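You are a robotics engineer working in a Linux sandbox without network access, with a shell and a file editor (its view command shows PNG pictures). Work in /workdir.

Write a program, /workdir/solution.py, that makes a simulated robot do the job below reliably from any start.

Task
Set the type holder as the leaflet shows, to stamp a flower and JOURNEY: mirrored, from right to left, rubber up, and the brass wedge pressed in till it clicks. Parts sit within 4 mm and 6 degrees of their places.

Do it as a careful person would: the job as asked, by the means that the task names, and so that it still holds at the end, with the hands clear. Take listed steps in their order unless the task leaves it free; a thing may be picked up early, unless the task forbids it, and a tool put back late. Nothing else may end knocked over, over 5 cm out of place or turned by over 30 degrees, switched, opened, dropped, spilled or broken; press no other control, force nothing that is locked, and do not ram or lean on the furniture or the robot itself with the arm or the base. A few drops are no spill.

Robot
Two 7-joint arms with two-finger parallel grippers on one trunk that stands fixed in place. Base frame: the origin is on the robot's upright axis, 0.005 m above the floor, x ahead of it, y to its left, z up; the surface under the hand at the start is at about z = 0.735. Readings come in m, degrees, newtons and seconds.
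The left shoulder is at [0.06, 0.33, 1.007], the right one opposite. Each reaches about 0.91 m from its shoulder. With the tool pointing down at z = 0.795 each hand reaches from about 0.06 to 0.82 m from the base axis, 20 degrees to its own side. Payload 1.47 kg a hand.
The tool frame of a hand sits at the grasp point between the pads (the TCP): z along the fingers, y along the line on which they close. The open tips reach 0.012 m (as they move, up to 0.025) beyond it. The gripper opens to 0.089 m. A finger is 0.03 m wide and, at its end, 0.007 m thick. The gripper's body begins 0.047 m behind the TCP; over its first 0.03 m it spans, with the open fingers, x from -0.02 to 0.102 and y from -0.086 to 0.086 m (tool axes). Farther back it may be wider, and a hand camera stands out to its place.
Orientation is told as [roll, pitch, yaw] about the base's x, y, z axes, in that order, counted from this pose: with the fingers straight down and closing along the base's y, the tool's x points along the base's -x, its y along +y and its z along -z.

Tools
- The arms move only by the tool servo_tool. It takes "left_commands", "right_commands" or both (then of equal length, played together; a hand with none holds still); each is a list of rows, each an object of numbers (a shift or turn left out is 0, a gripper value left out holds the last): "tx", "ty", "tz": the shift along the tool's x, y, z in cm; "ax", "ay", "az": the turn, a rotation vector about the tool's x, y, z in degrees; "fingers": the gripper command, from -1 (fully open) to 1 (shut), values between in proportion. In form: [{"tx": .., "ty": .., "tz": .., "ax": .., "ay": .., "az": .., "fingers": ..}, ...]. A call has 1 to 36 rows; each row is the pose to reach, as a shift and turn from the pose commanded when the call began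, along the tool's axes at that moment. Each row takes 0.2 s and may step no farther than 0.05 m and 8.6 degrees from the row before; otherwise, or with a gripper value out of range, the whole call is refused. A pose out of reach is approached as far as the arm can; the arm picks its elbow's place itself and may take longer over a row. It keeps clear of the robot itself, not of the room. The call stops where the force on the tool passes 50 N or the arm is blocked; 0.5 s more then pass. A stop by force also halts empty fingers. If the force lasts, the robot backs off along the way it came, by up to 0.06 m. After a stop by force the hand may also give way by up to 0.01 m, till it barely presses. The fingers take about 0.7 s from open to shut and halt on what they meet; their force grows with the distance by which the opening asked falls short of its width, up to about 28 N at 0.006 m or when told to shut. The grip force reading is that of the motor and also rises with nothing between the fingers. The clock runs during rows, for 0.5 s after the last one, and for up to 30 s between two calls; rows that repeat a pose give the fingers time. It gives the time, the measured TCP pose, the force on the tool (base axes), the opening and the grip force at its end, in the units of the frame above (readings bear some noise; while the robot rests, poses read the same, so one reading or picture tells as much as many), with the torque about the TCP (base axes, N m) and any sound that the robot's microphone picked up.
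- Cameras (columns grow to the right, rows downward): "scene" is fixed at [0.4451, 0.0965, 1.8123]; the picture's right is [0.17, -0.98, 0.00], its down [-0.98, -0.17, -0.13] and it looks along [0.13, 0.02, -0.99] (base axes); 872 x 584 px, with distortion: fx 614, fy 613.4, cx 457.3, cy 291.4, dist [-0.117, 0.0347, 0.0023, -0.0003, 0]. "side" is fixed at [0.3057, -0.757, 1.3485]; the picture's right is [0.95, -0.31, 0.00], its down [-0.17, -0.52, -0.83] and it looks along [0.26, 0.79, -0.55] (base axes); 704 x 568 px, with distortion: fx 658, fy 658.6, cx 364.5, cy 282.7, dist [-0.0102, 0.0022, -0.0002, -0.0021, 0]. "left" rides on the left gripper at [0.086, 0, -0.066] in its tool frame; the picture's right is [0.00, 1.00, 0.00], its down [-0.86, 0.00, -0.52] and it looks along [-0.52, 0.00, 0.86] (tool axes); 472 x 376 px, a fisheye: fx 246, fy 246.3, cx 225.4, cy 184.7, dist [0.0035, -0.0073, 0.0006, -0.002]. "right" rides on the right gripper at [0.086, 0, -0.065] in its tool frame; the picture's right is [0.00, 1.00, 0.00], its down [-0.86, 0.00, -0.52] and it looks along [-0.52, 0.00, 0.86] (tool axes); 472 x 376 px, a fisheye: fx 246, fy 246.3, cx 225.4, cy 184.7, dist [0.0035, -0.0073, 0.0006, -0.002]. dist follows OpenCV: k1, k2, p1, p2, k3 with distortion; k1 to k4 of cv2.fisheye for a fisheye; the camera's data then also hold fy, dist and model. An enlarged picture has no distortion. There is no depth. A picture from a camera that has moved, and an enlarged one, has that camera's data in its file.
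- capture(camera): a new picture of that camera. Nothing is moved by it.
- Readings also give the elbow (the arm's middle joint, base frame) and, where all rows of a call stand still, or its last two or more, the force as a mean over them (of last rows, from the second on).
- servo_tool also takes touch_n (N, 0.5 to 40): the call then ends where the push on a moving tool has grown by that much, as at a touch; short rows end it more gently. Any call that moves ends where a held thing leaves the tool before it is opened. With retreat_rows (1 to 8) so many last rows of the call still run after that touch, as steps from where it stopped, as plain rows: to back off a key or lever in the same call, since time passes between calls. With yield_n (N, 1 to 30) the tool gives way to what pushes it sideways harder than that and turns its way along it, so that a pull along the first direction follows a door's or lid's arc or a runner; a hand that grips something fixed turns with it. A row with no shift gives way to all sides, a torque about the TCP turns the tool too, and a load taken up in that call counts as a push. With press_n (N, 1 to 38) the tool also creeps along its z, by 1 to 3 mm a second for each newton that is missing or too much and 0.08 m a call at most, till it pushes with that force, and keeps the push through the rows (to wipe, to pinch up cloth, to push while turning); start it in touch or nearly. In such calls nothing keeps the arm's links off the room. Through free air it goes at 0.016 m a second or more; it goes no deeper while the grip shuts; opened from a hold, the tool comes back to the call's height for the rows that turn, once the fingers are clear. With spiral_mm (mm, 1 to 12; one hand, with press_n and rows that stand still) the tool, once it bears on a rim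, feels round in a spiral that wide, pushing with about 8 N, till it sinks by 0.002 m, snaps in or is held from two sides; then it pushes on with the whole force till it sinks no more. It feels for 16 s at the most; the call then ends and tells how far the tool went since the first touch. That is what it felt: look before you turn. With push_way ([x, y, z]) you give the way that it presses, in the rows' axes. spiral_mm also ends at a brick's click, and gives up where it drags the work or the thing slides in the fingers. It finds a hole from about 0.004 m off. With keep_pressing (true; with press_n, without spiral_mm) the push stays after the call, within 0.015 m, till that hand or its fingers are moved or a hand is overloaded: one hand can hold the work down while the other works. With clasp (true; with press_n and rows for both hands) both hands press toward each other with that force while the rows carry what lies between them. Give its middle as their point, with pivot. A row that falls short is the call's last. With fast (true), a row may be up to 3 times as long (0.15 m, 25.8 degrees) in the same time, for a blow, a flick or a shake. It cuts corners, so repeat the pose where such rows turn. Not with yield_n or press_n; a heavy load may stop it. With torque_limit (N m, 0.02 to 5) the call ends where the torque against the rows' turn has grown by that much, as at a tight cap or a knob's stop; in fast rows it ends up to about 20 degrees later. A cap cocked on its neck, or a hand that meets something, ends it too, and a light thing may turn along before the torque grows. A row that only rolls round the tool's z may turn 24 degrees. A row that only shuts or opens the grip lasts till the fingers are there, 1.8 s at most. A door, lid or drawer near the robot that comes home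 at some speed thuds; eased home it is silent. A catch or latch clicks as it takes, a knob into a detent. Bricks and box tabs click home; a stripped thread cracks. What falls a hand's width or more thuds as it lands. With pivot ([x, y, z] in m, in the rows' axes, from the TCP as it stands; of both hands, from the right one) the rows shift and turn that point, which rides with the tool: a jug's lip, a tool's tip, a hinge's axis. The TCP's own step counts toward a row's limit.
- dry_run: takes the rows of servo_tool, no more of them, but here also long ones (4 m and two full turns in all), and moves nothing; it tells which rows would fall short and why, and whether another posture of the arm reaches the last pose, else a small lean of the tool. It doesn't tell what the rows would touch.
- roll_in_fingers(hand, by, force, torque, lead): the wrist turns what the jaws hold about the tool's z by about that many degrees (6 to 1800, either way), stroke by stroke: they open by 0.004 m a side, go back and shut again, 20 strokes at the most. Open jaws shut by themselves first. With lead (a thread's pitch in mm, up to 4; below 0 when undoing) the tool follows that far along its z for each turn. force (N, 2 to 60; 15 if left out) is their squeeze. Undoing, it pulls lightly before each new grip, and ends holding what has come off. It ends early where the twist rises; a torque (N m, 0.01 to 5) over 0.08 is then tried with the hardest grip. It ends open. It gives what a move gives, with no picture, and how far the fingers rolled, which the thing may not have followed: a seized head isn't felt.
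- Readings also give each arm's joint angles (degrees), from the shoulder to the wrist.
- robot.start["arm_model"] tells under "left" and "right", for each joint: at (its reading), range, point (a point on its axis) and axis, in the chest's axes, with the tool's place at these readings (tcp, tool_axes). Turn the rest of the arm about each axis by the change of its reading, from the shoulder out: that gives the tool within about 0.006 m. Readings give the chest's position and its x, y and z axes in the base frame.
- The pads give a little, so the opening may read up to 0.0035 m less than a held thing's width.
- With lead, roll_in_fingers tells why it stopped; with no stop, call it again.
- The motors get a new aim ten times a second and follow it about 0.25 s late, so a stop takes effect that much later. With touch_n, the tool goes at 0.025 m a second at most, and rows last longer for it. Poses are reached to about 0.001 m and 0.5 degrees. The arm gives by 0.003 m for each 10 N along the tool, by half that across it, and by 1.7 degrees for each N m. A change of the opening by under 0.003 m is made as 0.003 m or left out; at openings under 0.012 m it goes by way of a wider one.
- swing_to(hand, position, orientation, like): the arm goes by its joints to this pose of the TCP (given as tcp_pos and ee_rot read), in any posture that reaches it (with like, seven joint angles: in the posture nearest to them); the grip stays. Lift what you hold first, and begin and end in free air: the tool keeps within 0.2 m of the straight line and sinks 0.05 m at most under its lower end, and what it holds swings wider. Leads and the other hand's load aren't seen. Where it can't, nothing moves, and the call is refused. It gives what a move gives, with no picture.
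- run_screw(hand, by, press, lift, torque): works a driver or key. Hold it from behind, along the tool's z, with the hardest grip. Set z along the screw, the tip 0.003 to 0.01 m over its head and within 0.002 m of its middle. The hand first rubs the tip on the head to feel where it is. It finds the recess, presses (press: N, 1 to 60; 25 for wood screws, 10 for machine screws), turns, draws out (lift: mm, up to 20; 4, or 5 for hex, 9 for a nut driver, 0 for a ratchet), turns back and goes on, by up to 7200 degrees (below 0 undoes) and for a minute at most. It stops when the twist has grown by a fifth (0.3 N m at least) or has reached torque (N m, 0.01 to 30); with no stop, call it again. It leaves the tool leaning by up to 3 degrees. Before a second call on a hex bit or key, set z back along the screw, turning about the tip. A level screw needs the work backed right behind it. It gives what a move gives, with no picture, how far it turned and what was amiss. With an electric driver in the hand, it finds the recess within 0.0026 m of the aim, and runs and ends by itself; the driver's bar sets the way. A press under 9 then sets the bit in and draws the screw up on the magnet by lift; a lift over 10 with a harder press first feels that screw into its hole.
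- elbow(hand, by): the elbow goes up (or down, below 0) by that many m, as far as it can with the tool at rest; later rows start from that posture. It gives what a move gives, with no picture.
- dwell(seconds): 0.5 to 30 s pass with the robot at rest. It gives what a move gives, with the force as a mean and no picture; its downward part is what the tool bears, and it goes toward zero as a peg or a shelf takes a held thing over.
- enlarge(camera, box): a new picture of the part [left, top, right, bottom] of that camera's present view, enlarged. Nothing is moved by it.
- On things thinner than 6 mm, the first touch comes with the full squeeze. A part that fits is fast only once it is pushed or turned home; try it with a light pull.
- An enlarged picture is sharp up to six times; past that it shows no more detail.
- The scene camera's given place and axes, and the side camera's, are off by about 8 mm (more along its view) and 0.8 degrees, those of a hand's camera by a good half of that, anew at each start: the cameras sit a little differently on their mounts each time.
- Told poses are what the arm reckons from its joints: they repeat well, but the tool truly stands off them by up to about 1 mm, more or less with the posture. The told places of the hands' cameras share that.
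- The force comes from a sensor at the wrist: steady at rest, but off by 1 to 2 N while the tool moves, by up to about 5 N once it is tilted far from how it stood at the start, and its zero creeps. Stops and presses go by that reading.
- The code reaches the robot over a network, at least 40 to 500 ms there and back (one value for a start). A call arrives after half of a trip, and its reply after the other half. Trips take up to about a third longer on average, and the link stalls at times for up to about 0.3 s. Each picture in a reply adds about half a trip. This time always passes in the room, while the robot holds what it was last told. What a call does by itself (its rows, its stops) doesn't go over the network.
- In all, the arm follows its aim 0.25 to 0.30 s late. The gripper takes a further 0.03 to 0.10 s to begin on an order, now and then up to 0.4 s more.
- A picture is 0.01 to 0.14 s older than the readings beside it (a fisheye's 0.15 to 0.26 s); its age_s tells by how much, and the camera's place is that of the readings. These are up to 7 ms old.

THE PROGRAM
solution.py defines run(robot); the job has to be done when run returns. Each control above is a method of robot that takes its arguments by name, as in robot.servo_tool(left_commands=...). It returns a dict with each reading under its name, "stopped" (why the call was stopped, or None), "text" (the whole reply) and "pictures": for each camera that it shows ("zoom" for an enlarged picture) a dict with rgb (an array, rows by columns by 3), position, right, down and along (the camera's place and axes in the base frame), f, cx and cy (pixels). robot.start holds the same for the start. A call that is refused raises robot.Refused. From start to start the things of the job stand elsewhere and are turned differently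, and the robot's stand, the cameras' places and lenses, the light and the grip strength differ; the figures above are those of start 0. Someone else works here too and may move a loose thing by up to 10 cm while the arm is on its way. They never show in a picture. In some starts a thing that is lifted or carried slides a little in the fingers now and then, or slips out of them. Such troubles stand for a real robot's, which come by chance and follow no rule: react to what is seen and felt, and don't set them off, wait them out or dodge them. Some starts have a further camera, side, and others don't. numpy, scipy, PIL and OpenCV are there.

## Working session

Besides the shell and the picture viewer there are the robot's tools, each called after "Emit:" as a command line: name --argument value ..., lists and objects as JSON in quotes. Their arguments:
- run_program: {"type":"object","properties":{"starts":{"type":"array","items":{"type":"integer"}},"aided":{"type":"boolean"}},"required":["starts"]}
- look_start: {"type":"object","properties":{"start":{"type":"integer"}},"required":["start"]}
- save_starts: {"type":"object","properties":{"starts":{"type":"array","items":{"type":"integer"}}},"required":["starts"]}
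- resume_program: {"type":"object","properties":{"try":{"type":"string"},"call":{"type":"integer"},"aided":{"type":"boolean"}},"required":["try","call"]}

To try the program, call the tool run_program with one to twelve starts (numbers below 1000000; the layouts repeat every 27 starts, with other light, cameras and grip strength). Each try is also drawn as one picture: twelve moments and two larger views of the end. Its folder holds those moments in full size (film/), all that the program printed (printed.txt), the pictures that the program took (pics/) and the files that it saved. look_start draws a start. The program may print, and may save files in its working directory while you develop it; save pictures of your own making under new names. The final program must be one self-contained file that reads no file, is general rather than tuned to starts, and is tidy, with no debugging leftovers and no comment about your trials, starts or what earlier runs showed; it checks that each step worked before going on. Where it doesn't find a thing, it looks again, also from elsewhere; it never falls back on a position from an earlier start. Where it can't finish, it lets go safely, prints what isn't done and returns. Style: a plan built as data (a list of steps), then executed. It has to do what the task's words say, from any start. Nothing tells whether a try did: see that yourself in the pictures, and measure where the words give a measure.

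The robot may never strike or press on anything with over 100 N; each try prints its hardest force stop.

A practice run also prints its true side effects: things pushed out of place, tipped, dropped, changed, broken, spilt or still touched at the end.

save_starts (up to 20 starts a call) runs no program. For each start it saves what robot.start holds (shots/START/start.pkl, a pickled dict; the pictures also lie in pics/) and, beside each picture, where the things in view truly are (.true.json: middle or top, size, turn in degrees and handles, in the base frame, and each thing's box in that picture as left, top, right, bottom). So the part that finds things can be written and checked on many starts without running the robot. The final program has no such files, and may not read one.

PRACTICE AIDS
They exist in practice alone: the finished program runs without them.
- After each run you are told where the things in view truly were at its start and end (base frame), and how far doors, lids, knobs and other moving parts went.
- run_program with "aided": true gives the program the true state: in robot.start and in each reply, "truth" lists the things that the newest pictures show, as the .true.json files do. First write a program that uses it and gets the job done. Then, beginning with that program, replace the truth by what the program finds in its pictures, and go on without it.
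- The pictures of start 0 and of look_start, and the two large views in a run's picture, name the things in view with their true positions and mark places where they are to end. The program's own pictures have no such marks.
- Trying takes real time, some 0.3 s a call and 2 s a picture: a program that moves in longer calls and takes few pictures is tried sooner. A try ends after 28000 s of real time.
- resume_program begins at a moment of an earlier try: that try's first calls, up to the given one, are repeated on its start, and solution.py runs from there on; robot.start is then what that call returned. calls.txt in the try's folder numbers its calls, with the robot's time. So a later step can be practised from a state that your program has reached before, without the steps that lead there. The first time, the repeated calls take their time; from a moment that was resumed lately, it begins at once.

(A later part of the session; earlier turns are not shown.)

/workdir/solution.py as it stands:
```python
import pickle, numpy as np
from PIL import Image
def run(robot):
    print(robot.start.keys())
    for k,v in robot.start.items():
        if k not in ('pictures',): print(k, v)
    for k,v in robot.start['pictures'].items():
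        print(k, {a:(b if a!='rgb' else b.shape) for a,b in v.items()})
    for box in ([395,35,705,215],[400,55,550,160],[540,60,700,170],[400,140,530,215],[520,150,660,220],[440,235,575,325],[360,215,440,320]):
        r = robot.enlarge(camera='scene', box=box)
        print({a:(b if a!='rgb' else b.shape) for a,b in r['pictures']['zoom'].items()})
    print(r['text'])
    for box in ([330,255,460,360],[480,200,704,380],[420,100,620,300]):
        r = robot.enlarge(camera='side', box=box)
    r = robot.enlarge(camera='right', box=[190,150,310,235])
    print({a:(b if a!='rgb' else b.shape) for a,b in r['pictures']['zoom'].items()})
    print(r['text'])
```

View /workdir/my/scenes0.png

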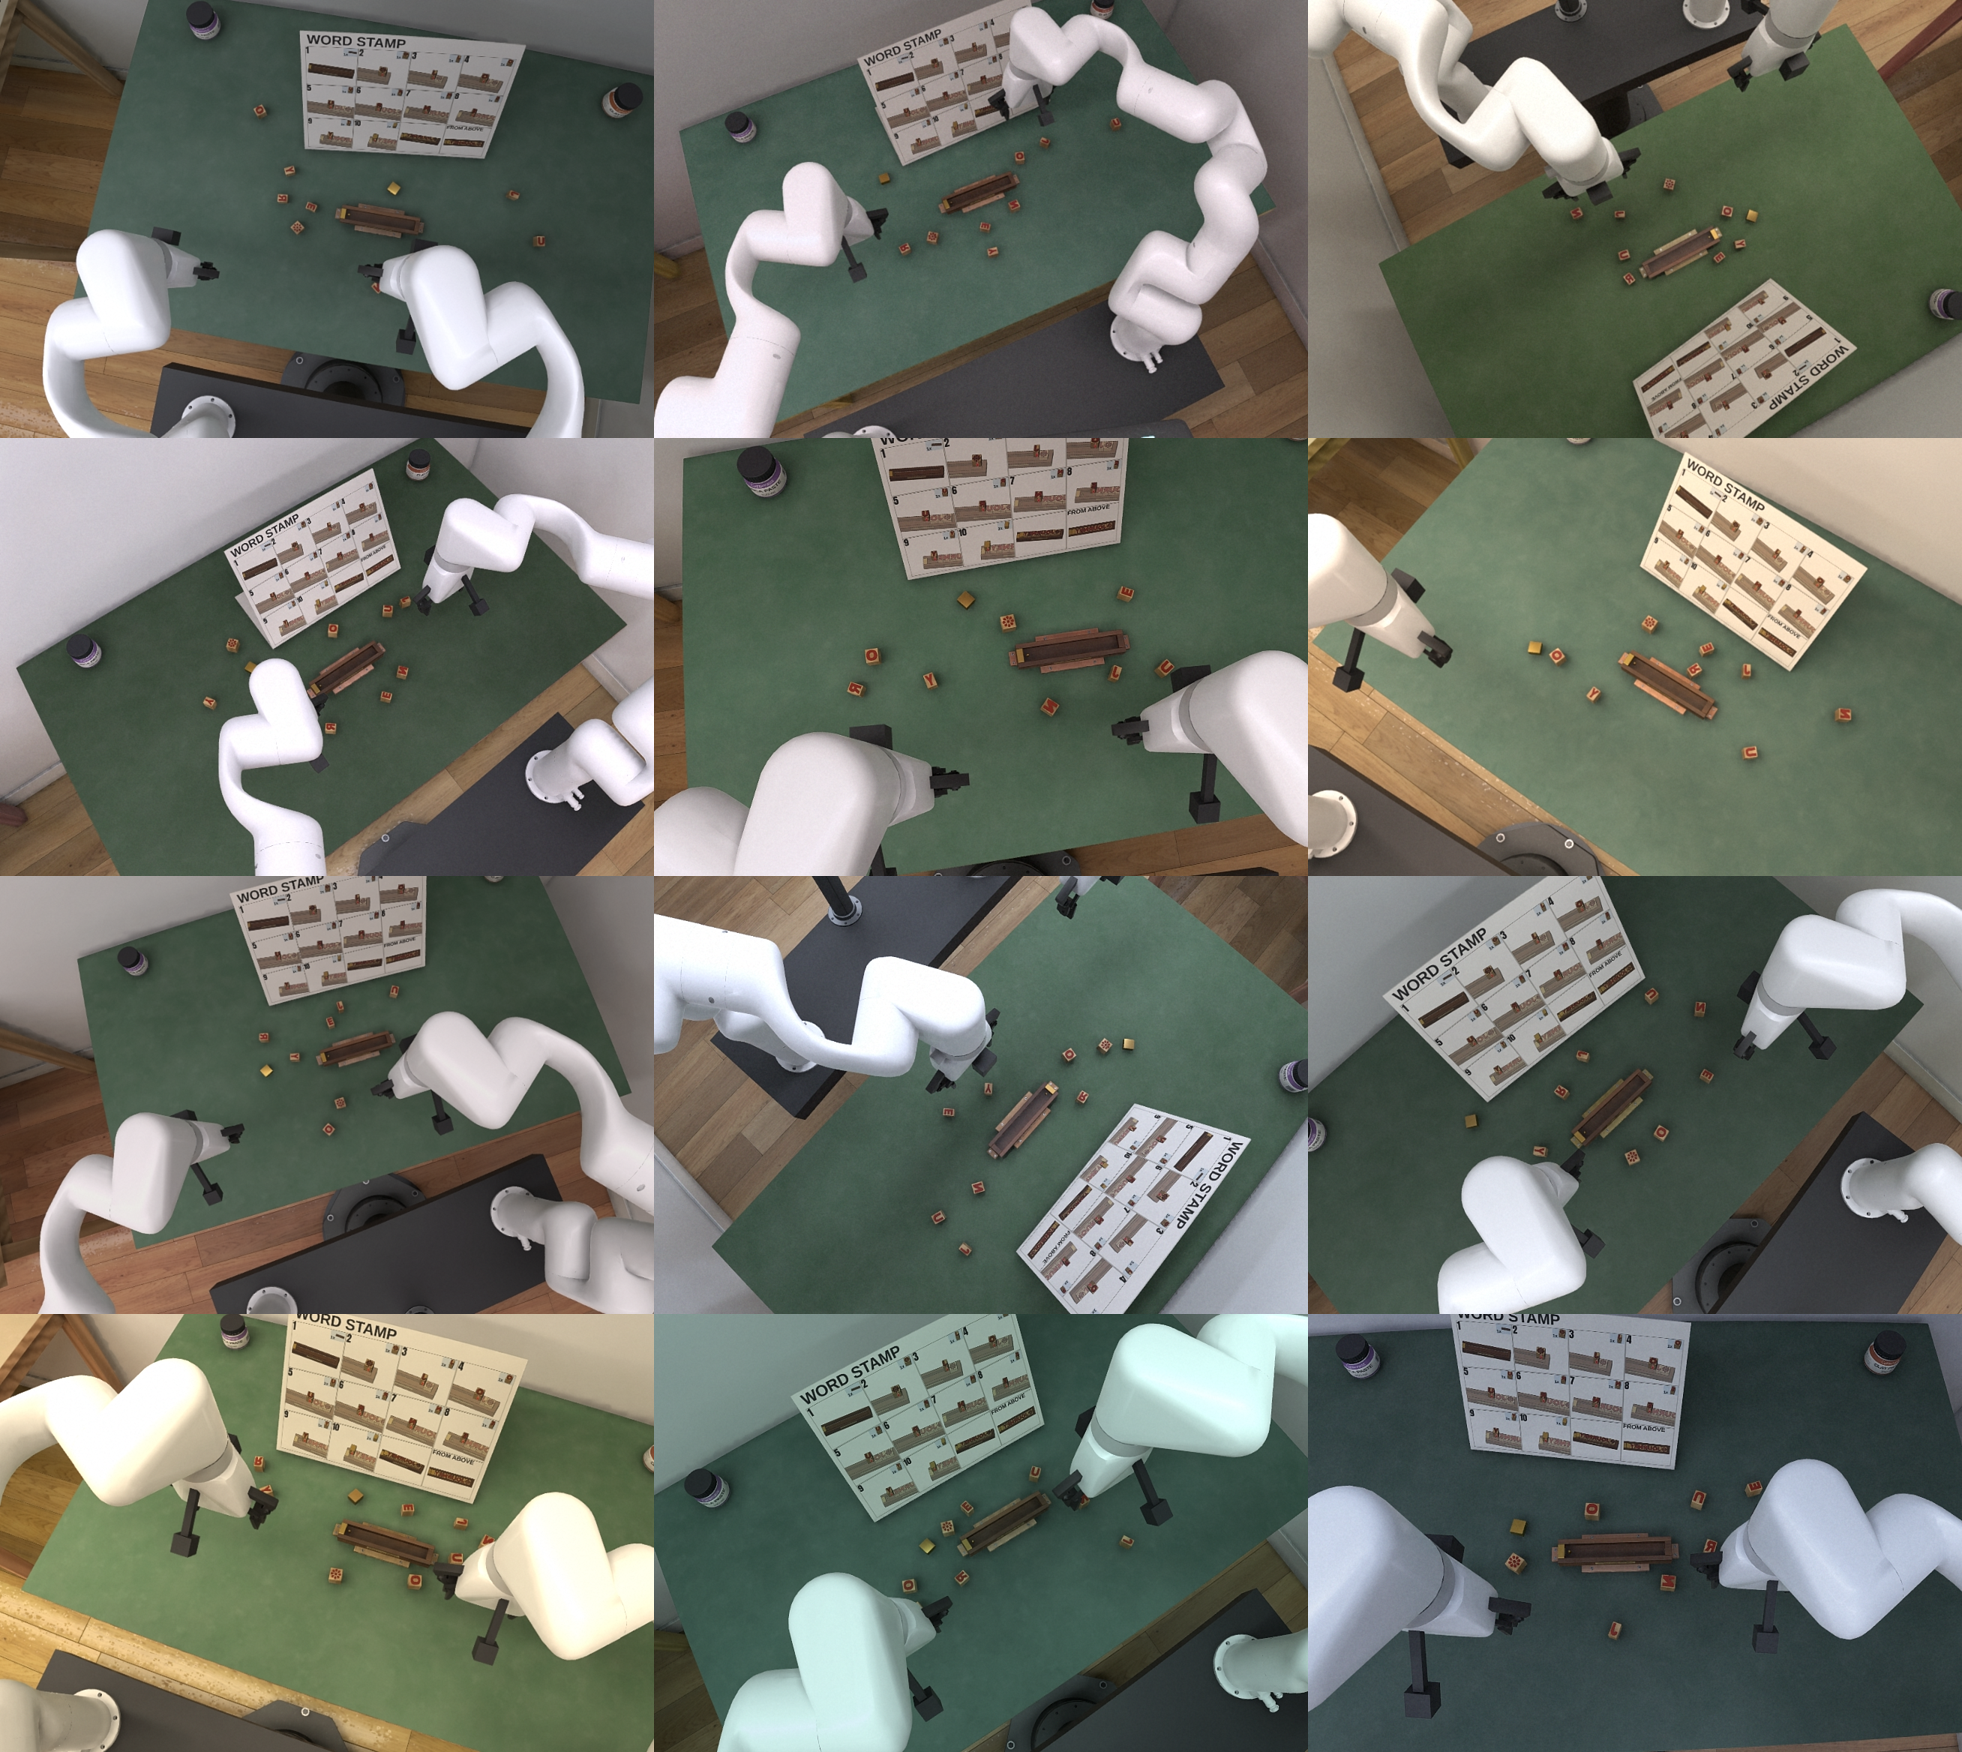

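View /workdir/my/scenes1.png

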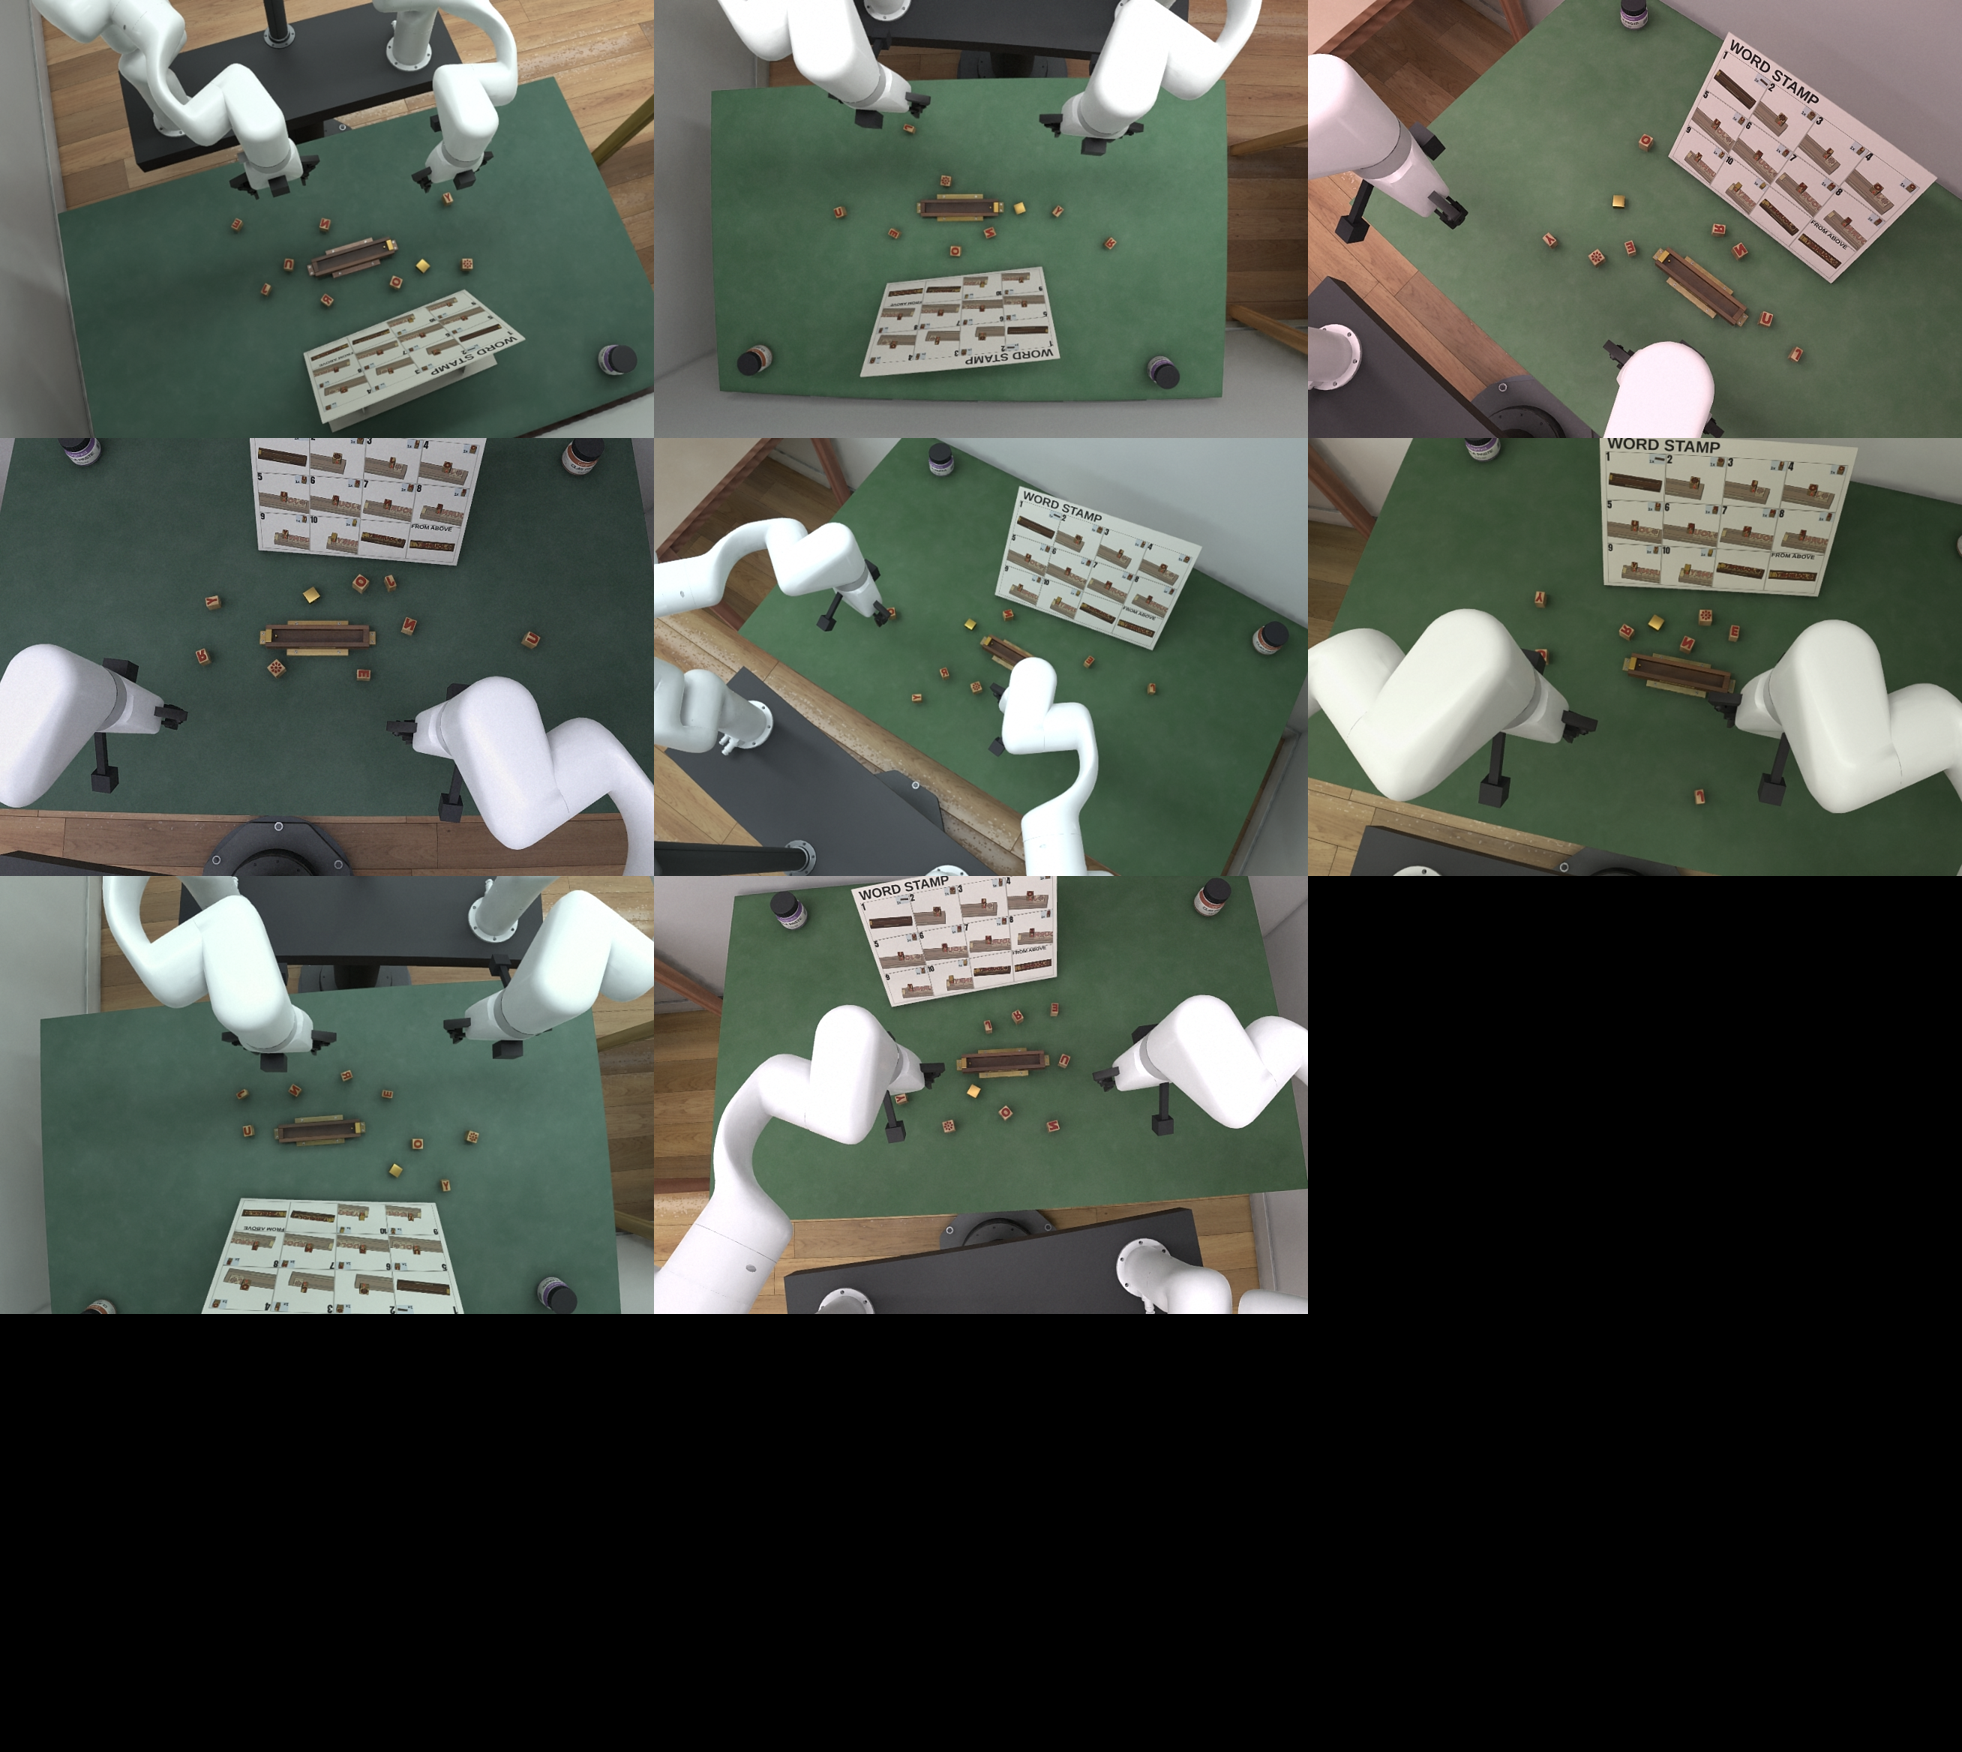

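```bash
cd /workdir; mkdir -p dev; cat > dev/base.py <<'EOF'
import pickle, time, numpy as np, cv2
from scipy.spatial.transform import Rotation as Rot
R0=np.diag([-1.,1,-1])
def rot_of(rpy): return Rot.from_euler('xyz',rpy,degrees=True).as_matrix()@R0
def rpy_of(R): return Rot.from_matrix(R@R0).as_euler('xyz',degrees=True)
def tool(yaw,pitch=0): return Rot.from_euler('z',yaw,degrees=True).as_matrix()@R0@Rot.from_euler('y',pitch,degrees=True).as_matrix()
class D:
    def __init__(s,robot): s.r=robot; s.last=robot.start; s.log=[]
    def pose(s,h): return np.array(s.last[h+'_tcp_pos']),rot_of(s.last[h+'_ee_rot'])
    def call(s,name,**k):
        t=time.time(); r=getattr(s.r,name)(**k)
        if 'left_tcp_pos' in r: s.last=r
        return r
    def move(s,h,p,R=None,f=None,step=0.04,hold=0,**k):
        p0,Ra=s.pose(h); R=Ra if R is None else R
        d=Ra.T@(np.array(p)-p0); rv=Rot.from_matrix(Ra.T@R).as_rotvec(degrees=True)
        n=max(1,int(np.ceil(max(np.linalg.norm(d)/step,np.linalg.norm(rv)/8))))
        rows=[]
        for i in list(range(1,n+1))+[n]*hold:
            a=i/n; row=dict(zip(('tx','ty','tz','ax','ay','az'),map(float,list(d*100*a)+list(rv*a))))
            if f is not None: row['fingers']=f
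            rows.append(row)
        return s.call('servo_tool',**{h+'_commands':rows},**k)
    def swing(s,h,p,R,**k): return s.call('swing_to',hand=h,position=[float(x) for x in p],orientation=[float(x) for x in rpy_of(R)],**k)
    def zoom(s,cam,P,half,tag=''):
        pic=s.call('capture',camera=cam)['pictures'][cam]
        u,v=project(pic,np.array([P]))[0]
        H,W=pic['rgb'].shape[:2]
        u=min(max(u,half),W-half); v=min(max(v,half),H-half)
        z=s.call('enlarge',camera=cam,box=[int(u-half),int(v-half),int(u+half),int(v+half)])['pictures']['zoom']
        s.log.append((tag,cam,z,pic,{k:v for k,v in s.last.items() if k not in('pictures',)}))
        return z
    def save(s): pickle.dump(s.log,open('log.pkl','wb'))
def project(pic,P):
    A=np.array([pic['right'],pic['down'],pic['along']]); X=(P-pic['position'])@A.T
    x,y=X[:,0]/X[:,2],X[:,1]/X[:,2]; r=np.hypot(x,y)+1e-12
    m=pic.get('model'); d=pic.get('dist')
    if m=='fisheye':
        t=np.arctan(r); k=t*(1+d[0]*t**2+d[1]*t**4+d[2]*t**6+d[3]*t**8)/r; x,y=x*k,y*k
    elif m=='radial':
        k=1+d[0]*r**2+d[1]*r**4+d[4]*r**6
        x,y=x*k+2*d[2]*x*y+d[3]*(r*r+2*x*x),y*k+d[2]*(r*r+2*y*y)+2*d[3]*x*y
    return np.c_[pic['f']*x+pic['cx'],pic.get('fy',pic['f'])*y+pic['cy']]
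EOF
cat dev/base.py > solution.py; cat >> solution.py <<'EOF'
def run(robot):
    d=D(robot)
    T={t['name']:t for t in robot.start['truth']}
    h='right'
    w=np.array(T['brass wedge']['centre']); H=np.array(T['type holder']['centre'])
    t=time.time()
    r=d.swing('left',[0.3,0.5,1.0],tool(0)); print(r['text'], time.time()-t)
    t=time.time()
    r=d.move(h,[0.5,-0.05,0.9],tool(0)); print(r['text'], list(r['pictures']), time.time()-t)
    r=d.move(h,[0.52,0.0,0.83],tool(-90)); print(r['text'], list(r['pictures']), time.time()-t)
    r=d.move(h,H+[0,0,0.07],tool(-89),f=0.4,hold=4); print(r['text'])
    d.zoom(h,H,120,'holder'); d.zoom(h,H+[0,0.07,0],45,'holder')
    p,R=d.pose(h)
    d.zoom(h,p+R@[0,0,0.015],60,'fingers')
    r=d.move(h,H+[0,0.07,0.06],tool(-89)); print(r['text'])
    d.zoom(h,H+[0,0.075,0],45,'holder')
    # wedge from the hole's side
    r=d.move(h,w+[-0.0,0,0.08],tool(-26),f=-1,hold=4); print(r['text'])
    d.zoom(h,w,40,'wedge')
    r=d.move(h,w+[-0.0,0,0.05],tool(-26)); print(r['text'])
    d.zoom(h,w,45,'wedge')
    r=d.move(h,w+[-0.0,0,0.06],tool(-116)); print(r['text'])
    d.zoom(h,w,45,'wedge')
    n=np.array(T['letter n type block']['centre'])
    d.move(h,n+[0,0,0.1],tool(-116))
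    for yaw in (-37,-127,-217,-307):
        r=d.move(h,n+[0,0,0.06],tool(yaw)); print(r['text'])
        d.zoom(h,n,45,'n')
    print(d.call('dry_run',right_commands=[dict(tz=-5),dict(ty=70)])['text'])
    d.save()
EOF
```

```text
(no output)
```

Emit:
run_program --starts '[0]' --aided true

```text
start 0: the program ran to its end; ended at 34 s after 36 calls; force stops 0; side effects: none; picture: runs/003_start0/film.png
truly, at the start (base frame, m): flower type block middle [0.541, 0.212, 0.749], turned 144.0 degrees; letter j type block middle [0.714, -0.284, 0.749], turned 168.0 degrees; letter o type block middle [0.806, 0.359, 0.749], turned 40.0 degrees; letter u type block middle [0.614, -0.363, 0.749], turned -81.0 degrees; letter r type block middle [0.603, 0.26, 0.749], turned -172.0 degrees; letter n type block middle [0.44, 0.003, 0.749], turned 143.0 degrees; letter e type block middle [0.595, 0.189, 0.749], turned -11.0 degrees; letter y type block middle [0.672, 0.257, 0.749], turned -154.0 degrees; brass wedge middle [0.677, 0.004, 0.743], turned -26.0 degrees; type holder middle [0.595, 0.024, 0.746], turned -89.0 degrees
truly, at the end (base frame, m): flower type block middle [0.541, 0.212, 0.749], turned 144.0 degrees; letter j type block middle [0.714, -0.284, 0.749], turned 168.0 degrees; letter o type block middle [0.806, 0.359, 0.749], turned 40.0 degrees; letter u type block middle [0.614, -0.363, 0.749], turned -81.0 degrees; letter r type block middle [0.603, 0.26, 0.749], turned -172.0 degrees; letter n type block middle [0.44, 0.003, 0.749], turned 143.0 degrees; letter e type block middle [0.595, 0.189, 0.749], turned -11.0 degrees; letter y type block middle [0.672, 0.257, 0.749], turned -154.0 degrees; brass wedge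 middle [0.677, 0.004, 0.743], turned -26.0 degrees; type holder middle [0.595, 0.024, 0.746], turned -89.0 degrees; leaflet middle [0.865, 0.028, 0.875], turned -82.0 degrees
0002, 0.0, 1.0071]
chest axes: [[1.0, 0.0, 0.0], [0.0, 1.0, 0.0], [0.0, 0.0, 1.0]]
time_s: 26.6
left_tcp_pos: [0.3009, 0.4992, 1.0001]
left_ee_rot: [-0.2, -0.1, -0.2]
left_force: [-0.2, -0.2, -0.1]
left_moment: [0.02, -0.03, -0.01]
left_finger_gap: 0.0889
left_grasp_force: 0.0
left_joint angles: [-48.3, -37.1, 10.5, 143.5, 6.8, 73.3, 137.9]
left_elbow: [-0.0232, 0.2221, 1.272]
right_tcp_pos: [0.4404, 0.0027, 0.8094]
right_ee_rot: [-0.3, 0.1, -127.4]
right_force: [0.3, 0.1, -0.1]
right_moment: [-0.01, 0.05, -0.01]
right_finger_gap: 0.0884
right_grasp_force: 0.1
right_joint angles: [46.3, 19.6, -5.4, 119.8, 3.2, 40.6, -13.8]
right_elbow: [0.1651, -0.227, 1.2657]
right joints allow a turn about the tool's z of: [220.0, -200.0]
chest position: [-0.0002, 0.0, 1.0071]
chest axes: [[1.0, 0.0, 0.0], [0.0, 1.0, 0.0], [0.0, 0.0, 1.0]]
time_s: 29.9
left_tcp_pos: [0.3009, 0.4993, 1.0]
left_ee_rot: [-0.2, -0.1, -0.2]
left_force: [-0.3, 0.2, -0.3]
left_moment: [-0.03, -0.05, 0.0]
left_finger_gap: 0.0889
left_grasp_force: 0.1
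left_joint angles: [-48.3, -37.1, 10.5, 143.5, 6.8, 73.3, 137.9]
left_elbow: [-0.0232, 0.2221, 1.272]
right_tcp_pos: [0.44, 0.0031, 0.8089]
right_ee_rot: [0.1, 0.1, 143.1]
right_force: [0.0, -0.2, -0.1]
right_moment: [0.03, -0.01, -0.01]
right_finger_gap: 0.0884
right_grasp_force: 0.1
right_joint angles: [61.1, 20.9, -20.6, 119.5, 10.8, 41.4, 70.6]
right_elbow: [0.1492, -0.2069, 1.263]
right joints allow a turn about the tool's z of: [130.0, -290.0]
chest position: [-0.0002, 0.0, 1.0071]
chest axes: [[1.0, 0.0, 0.0], [0.0, 1.0, 0.0], [0.0, 0.0, 1.0]]
time_s: 33.1
left_tcp_pos: [0.3009, 0.4993, 1.0001]
left_ee_rot: [-0.2, -0.1, -0.2]
left_force: [-0.2, 0.3, 0.0]
left_moment: [-0.05, -0.03, -0.01]
left_finger_gap: 0.0889
left_grasp_force: 0.1
left_joint angles: [-48.3, -37.1, 10.5, 143.5, 6.8, 73.3, 137.9]
left_elbow: [-0.0232, 0.2221, 1.272]
right_tcp_pos: [0.4397, 0.0029, 0.8091]
right_ee_rot: [0.1, 0.1, 53.0]
right_force: [-0.2, -0.2, -0.2]
right_moment: [0.03, -0.03, 0.0]
right_finger_gap: 0.0884
right_grasp_force: 0.0
right_joint angles: [76.6, 24.3, -37.0, 119.0, 21.3, 43.3, 153.3]
right_elbow: [0.1281, -0.1833, 1.2568]
right joints allow a turn about the tool's z of: [40.0, -360.0]
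chest position: [-0.0002, 0.0, 1.0071]
chest axes: [[1.0, 0.0, 0.0], [0.0, 1.0, 0.0], [0.0, 0.0, 1.0]]
right hand would fall short: row 2 (row 2: the arm would meet the robot's body; short by 0.386 m and 0.0 degrees; no clear posture reaches the last pose from here)
```

```bash
cd /workdir; grep -v "^left\|^chest" runs/003_start0/printed.txt | head -90; ls runs/003_start0 runs/003_start0/pics | head -40; cat runs/003_start0/calls.txt | head -20
cat > dev/mont.py <<'EOF'
import sys,pickle,numpy as np
from PIL import Image
def mont(ims,cols,out,size=None):
    ims=[Image.fromarray(np.ascontiguousarray(i)) if not isinstance(i,Image.Image) else i for i in ims]
    if size: ims=[i.resize((size,int(size*i.size[1]/i.size[0])),Image.LANCZOS) for i in ims]
    w=max(i.size[0] for i in ims); h=max(i.size[1] for i in ims)
    M=Image.new('RGB',(w*min(cols,len(ims)),h*((len(ims)+cols-1)//cols)))
    for k,i in enumerate(ims): M.paste(i,((k%cols)*w,(k//cols)*h))
    M.save(out)
if __name__=='__main__':
    L=pickle.load(open(sys.argv[1],'rb'))
    mont([l[2]['rgb'] for l in L],4,'my/m.png')
EOF
python3 dev/mont.py runs/003_start0/log.pkl
```

```text
time_s: 2.0
right_tcp_pos: [0.4627, -0.0168, 1.0704]
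right_ee_rot: [0.0, 0.0, 0.0]
right_force: [0.0, -0.2, 0.1]
right_moment: [0.03, 0.01, 0.0]
right_finger_gap: 0.0889
right_grasp_force: 0.1
right_joint angles: [24.6, 6.4, 14.3, 92.6, -1.6, 81.3, -140.9]
right_elbow: [0.1301, -0.2839, 1.293]
time_s: 3.6
right_tcp_pos: [0.5003, -0.0498, 0.8995]
right_ee_rot: [0.0, 0.0, 0.0]
right_force: [0.0, 0.4, 0.2]
right_moment: [-0.03, 0.01, -0.01]
right_finger_gap: 0.0889
right_grasp_force: 0.0
right_joint angles: [21.1, 14.1, 12.3, 111.1, -3.6, 55.2, -144.9]
right_elbow: [0.1691, -0.2762, 1.2789]
right joints allow a turn about the tool's z of: [330.0, -30.0]
time_s: 6.6
right_tcp_pos: [0.52, -0.0004, 0.8307]
right_ee_rot: [0.1, -0.1, -90.1]
right_force: [0.5, -0.1, 0.0]
right_moment: [0.01, 0.06, 0.0]
right_finger_gap: 0.0889
right_grasp_force: 0.1
right_joint angles: [34.7, 27.2, 1.2, 103.8, -1.0, 49.0, -53.6]
right_elbow: [0.208, -0.226, 1.2442]
right joints allow a turn about the tool's z of: [260.0, -150.0]
time_s: 8.6
right_tcp_pos: [0.5947, 0.0239, 0.8155]
right_ee_rot: [-0.2, 0.2, -88.7]
right_force: [0.3, -0.1, -0.1]
right_mean force: [0.38, -0.02, 0.0]
right_moment: [0.01, 0.04, -0.01]
right_finger_gap: 0.0268
right_grasp_force: 0.0
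right_joint angles: [33.4, 42.7, 0.0, 80.8, 0.3, 56.6, -58.0]
right_elbow: [0.2579, -0.1988, 1.1869]
right joints allow a turn about the tool's z of: [260.0, -130.0]
time_s: 10.4
right_tcp_pos: [0.5952, 0.0945, 0.8062]
right_ee_rot: [0.2, -0.2, -89.2]
right_force: [0.5, -0.5, 0.2]
right_moment: [0.07, 0.05, -0.01]
right_finger_gap: 0.0268
right_grasp_force: 0.1
right_joint angles: [38.2, 53.4, 0.5, 63.7, -0.8, 62.9, -51.9]
right_elbow: [0.2692, -0.1649, 1.14]
right joints allow a turn about the tool's z of: [250.0, -140.0]
time_s: 13.7
right_tcp_pos: [0.6773, 0.0035, 0.8227]
right_ee_rot: [0.0, 0.1, -26.0]
right_force: [0.1, -0.3, 0.1]
right_mean force: [0.16, -0.17, -0.05]
right_moment: [0.04, 0.01, -0.01]
right_finger_gap: 0.0884
right_grasp_force: 0.0
right_joint angles: [22.9, 59.2, 11.6, 51.2, -10.4, 70.4, -121.6]
right_elbow: [0.312, -0.212, 1.1128]
right joints allow a turn about the tool's z of: [310.0, -60.0]
time_s: 15.1
right_tcp_pos: [0.6773, 0.0041, 0.7929]
right_ee_rot: [0.0, 0.1, -26.1]
right_force: [-0.2, 0.2, 0.2]
right_moment: [-0.02, -0.02, 0.0]
right_finger_gap: 0.0884
right_grasp_force: 0.1
right_joint angles: [22.8, 61.1, 11.5, 52.8, -10.8, 67.1, -121.3]
right_elbow: [0.315, -0.212, 1.103]
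right joints allow a turn about the tool's z of: [320.0, -60.0]
time_s: 18.3
right_tcp_pos: [0.6764, 0.0046, 0.8036]
right_ee_rot: [-0.1, 0.1, -115.9]
right_force: [-0.1, -0.2, -0.5]
right_moment: [0.02, -0.01, 0.0]
right_finger_gap: 0.0884
right_grasp_force: 0.1
right_joint angles: [31.0, 59.7, -5.2, 53.0, 4.9, 67.5, -37.6]
right_elbow: [0.302, -0.19, 1.1099]
right joints allow a turn about the tool's z of: [220.0, -150.0]
time_s: 23.4
right_tcp_pos: [0.4404, 0.0029, 0.8089]
right_ee_rot: [-0.1, 0.0, -36.9]
right_force: [-0.1, -0.2, 0.1]
right_moment: [0.03, -0.02, -0.01]
right_finger_gap: 0.0884
right_grasp_force: 0.0
right_joint angles: [34.6, 19.8, 6.8, 119.7, -3.6, 40.8, -99.4]
right_elbow: [0.1782, -0.2409, 1.2651]
runs/003_start0:
calls.txt
film
film.png
log.pkl
pics
printed.txt
solution.py

runs/003_start0/pics:
000_left.json
000_left.png
000_right.json
000_right.png
000_scene.json
000_scene.png
000_side.json
000_side.png
006_right.json
006_right.png
007_zoom.json
007_zoom.png
008_right.json
008_right.png
009_zoom.json
009_zoom.png
010_right.json
010_right.png
011_zoom.json
011_zoom.png
013_right.json
013_right.png
014_zoom.json
014_zoom.png
017_right.json
017_right.png
018_zoom.json
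018_zoom.png
020_right.json
020_right.png
1 2.0 s swing_to
2 3.6 s servo_tool
3 6.6 s servo_tool
4 8.6 s servo_tool
5 8.7 s capture
6 8.8 s enlarge
7 8.9 s capture
8 9.1 s enlarge
9 9.2 s capture
10 9.3 s enlarge
11 10.4 s servo_tool
12 10.5 s capture
13 10.6 s enlarge
14 13.7 s servo_tool
15 13.7 s capture
16 13.9 s enlarge
17 15.1 s servo_tool
18 15.2 s capture
19 15.3 s enlarge
20 18.3 s servo_tool
```

View /workdir/my/m.png

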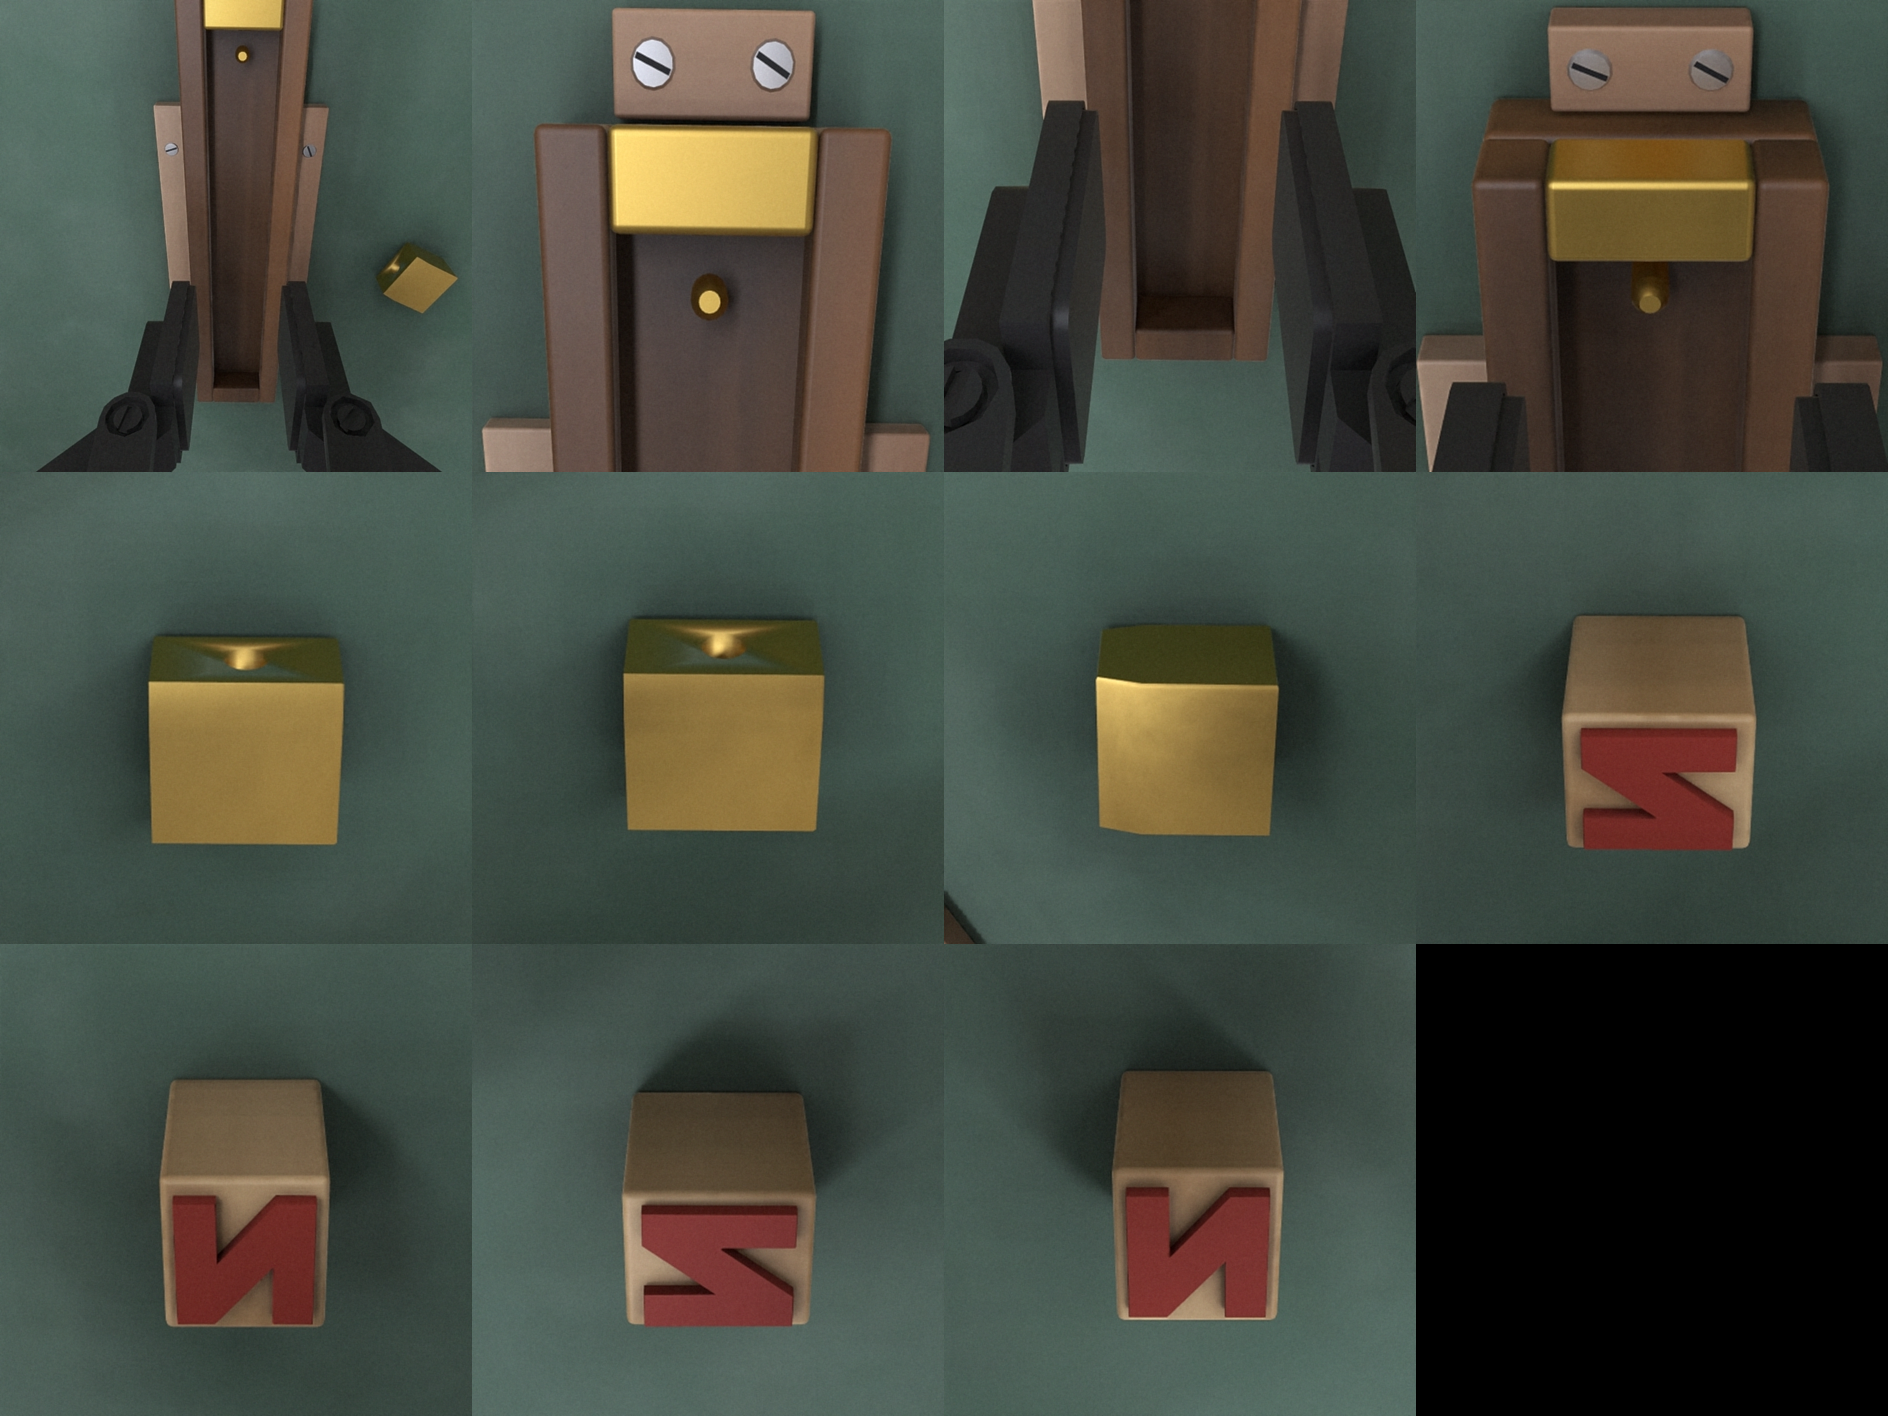

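Emit:
run_program --starts '[19]' --aided true

```text
start 19: the program ran to its end; ended at 190 s after 189 calls; force stops 0; side effects: none; picture: runs/004_start19/film.png
truly, at the start (base frame, m): flower type block middle [0.436, 0.045, 0.756], turned 6.0 degrees; letter j type block middle [0.652, -0.078, 0.756], turned 95.0 degrees; letter o type block middle [0.445, -0.085, 0.756], turned 121.0 degrees; letter u type block middle [0.543, -0.237, 0.756], turned 58.0 degrees; letter r type block middle [0.665, -0.15, 0.756], turned 112.0 degrees; letter n type block middle [0.399, -0.184, 0.756], turned 5.0 degrees; letter e type block middle [0.67, -0.239, 0.756], turned -102.0 degrees; letter y type block middle [0.515, 0.143, 0.756], turned 8.0 degrees; brass wedge middle [0.506, -0.022, 0.75], turned -128.0 degrees; type holder middle [0.563, -0.099, 0.754], turned -96.0 degrees; leaflet middle [0.843, -0.058, 0.871], turned -88.0 degrees
truly, at the end (base frame, m): flower type block middle [0.436, 0.045, 0.756], turned 6.0 degrees; letter j type block middle [0.652, -0.078, 0.756], turned 95.0 degrees; letter o type block middle [0.437, 0.007, 0.756], turned 132.0 degrees; letter u type block middle [0.543, -0.237, 0.756], turned 58.0 degrees; letter r type block middle [0.665, -0.15, 0.756], turned 112.0 degrees; letter n type block middle [0.399, -0.184, 0.756], turned 5.0 degrees; letter e type block middle [0.67, -0.239, 0.756], turned -102.0 degrees; letter y type block middle [0.515, 0.143, 0.756], turned 8.0 degrees; brass wedge middle [0.506, -0.022, 0.75], turned -128.0 degrees; type holder middle [0.563, -0.099, 0.754], turned -96.0 degrees; leaflet middle [0.843, -0.058, 0.871], turned -88.0 degrees
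```

```bash
cd /workdir; python3 - <<'EOF'
import sys; sys.path.insert(0,'dev')
from mont import *
L=pickle.load(open('runs/004_start19/log.pkl','rb'))
B=[l for l in L if 'holder' not in l[0]]; Hh=[l for l in L if 'holder' in l[0]]
print(len(B),len(Hh))
mont([l[2]['rgb'] for l in B],10,'my/m.png',190)
mont([l[2]['rgb'] for l in Hh],5,'my/m2.png',380)
EOF
```

```text
39 15
```

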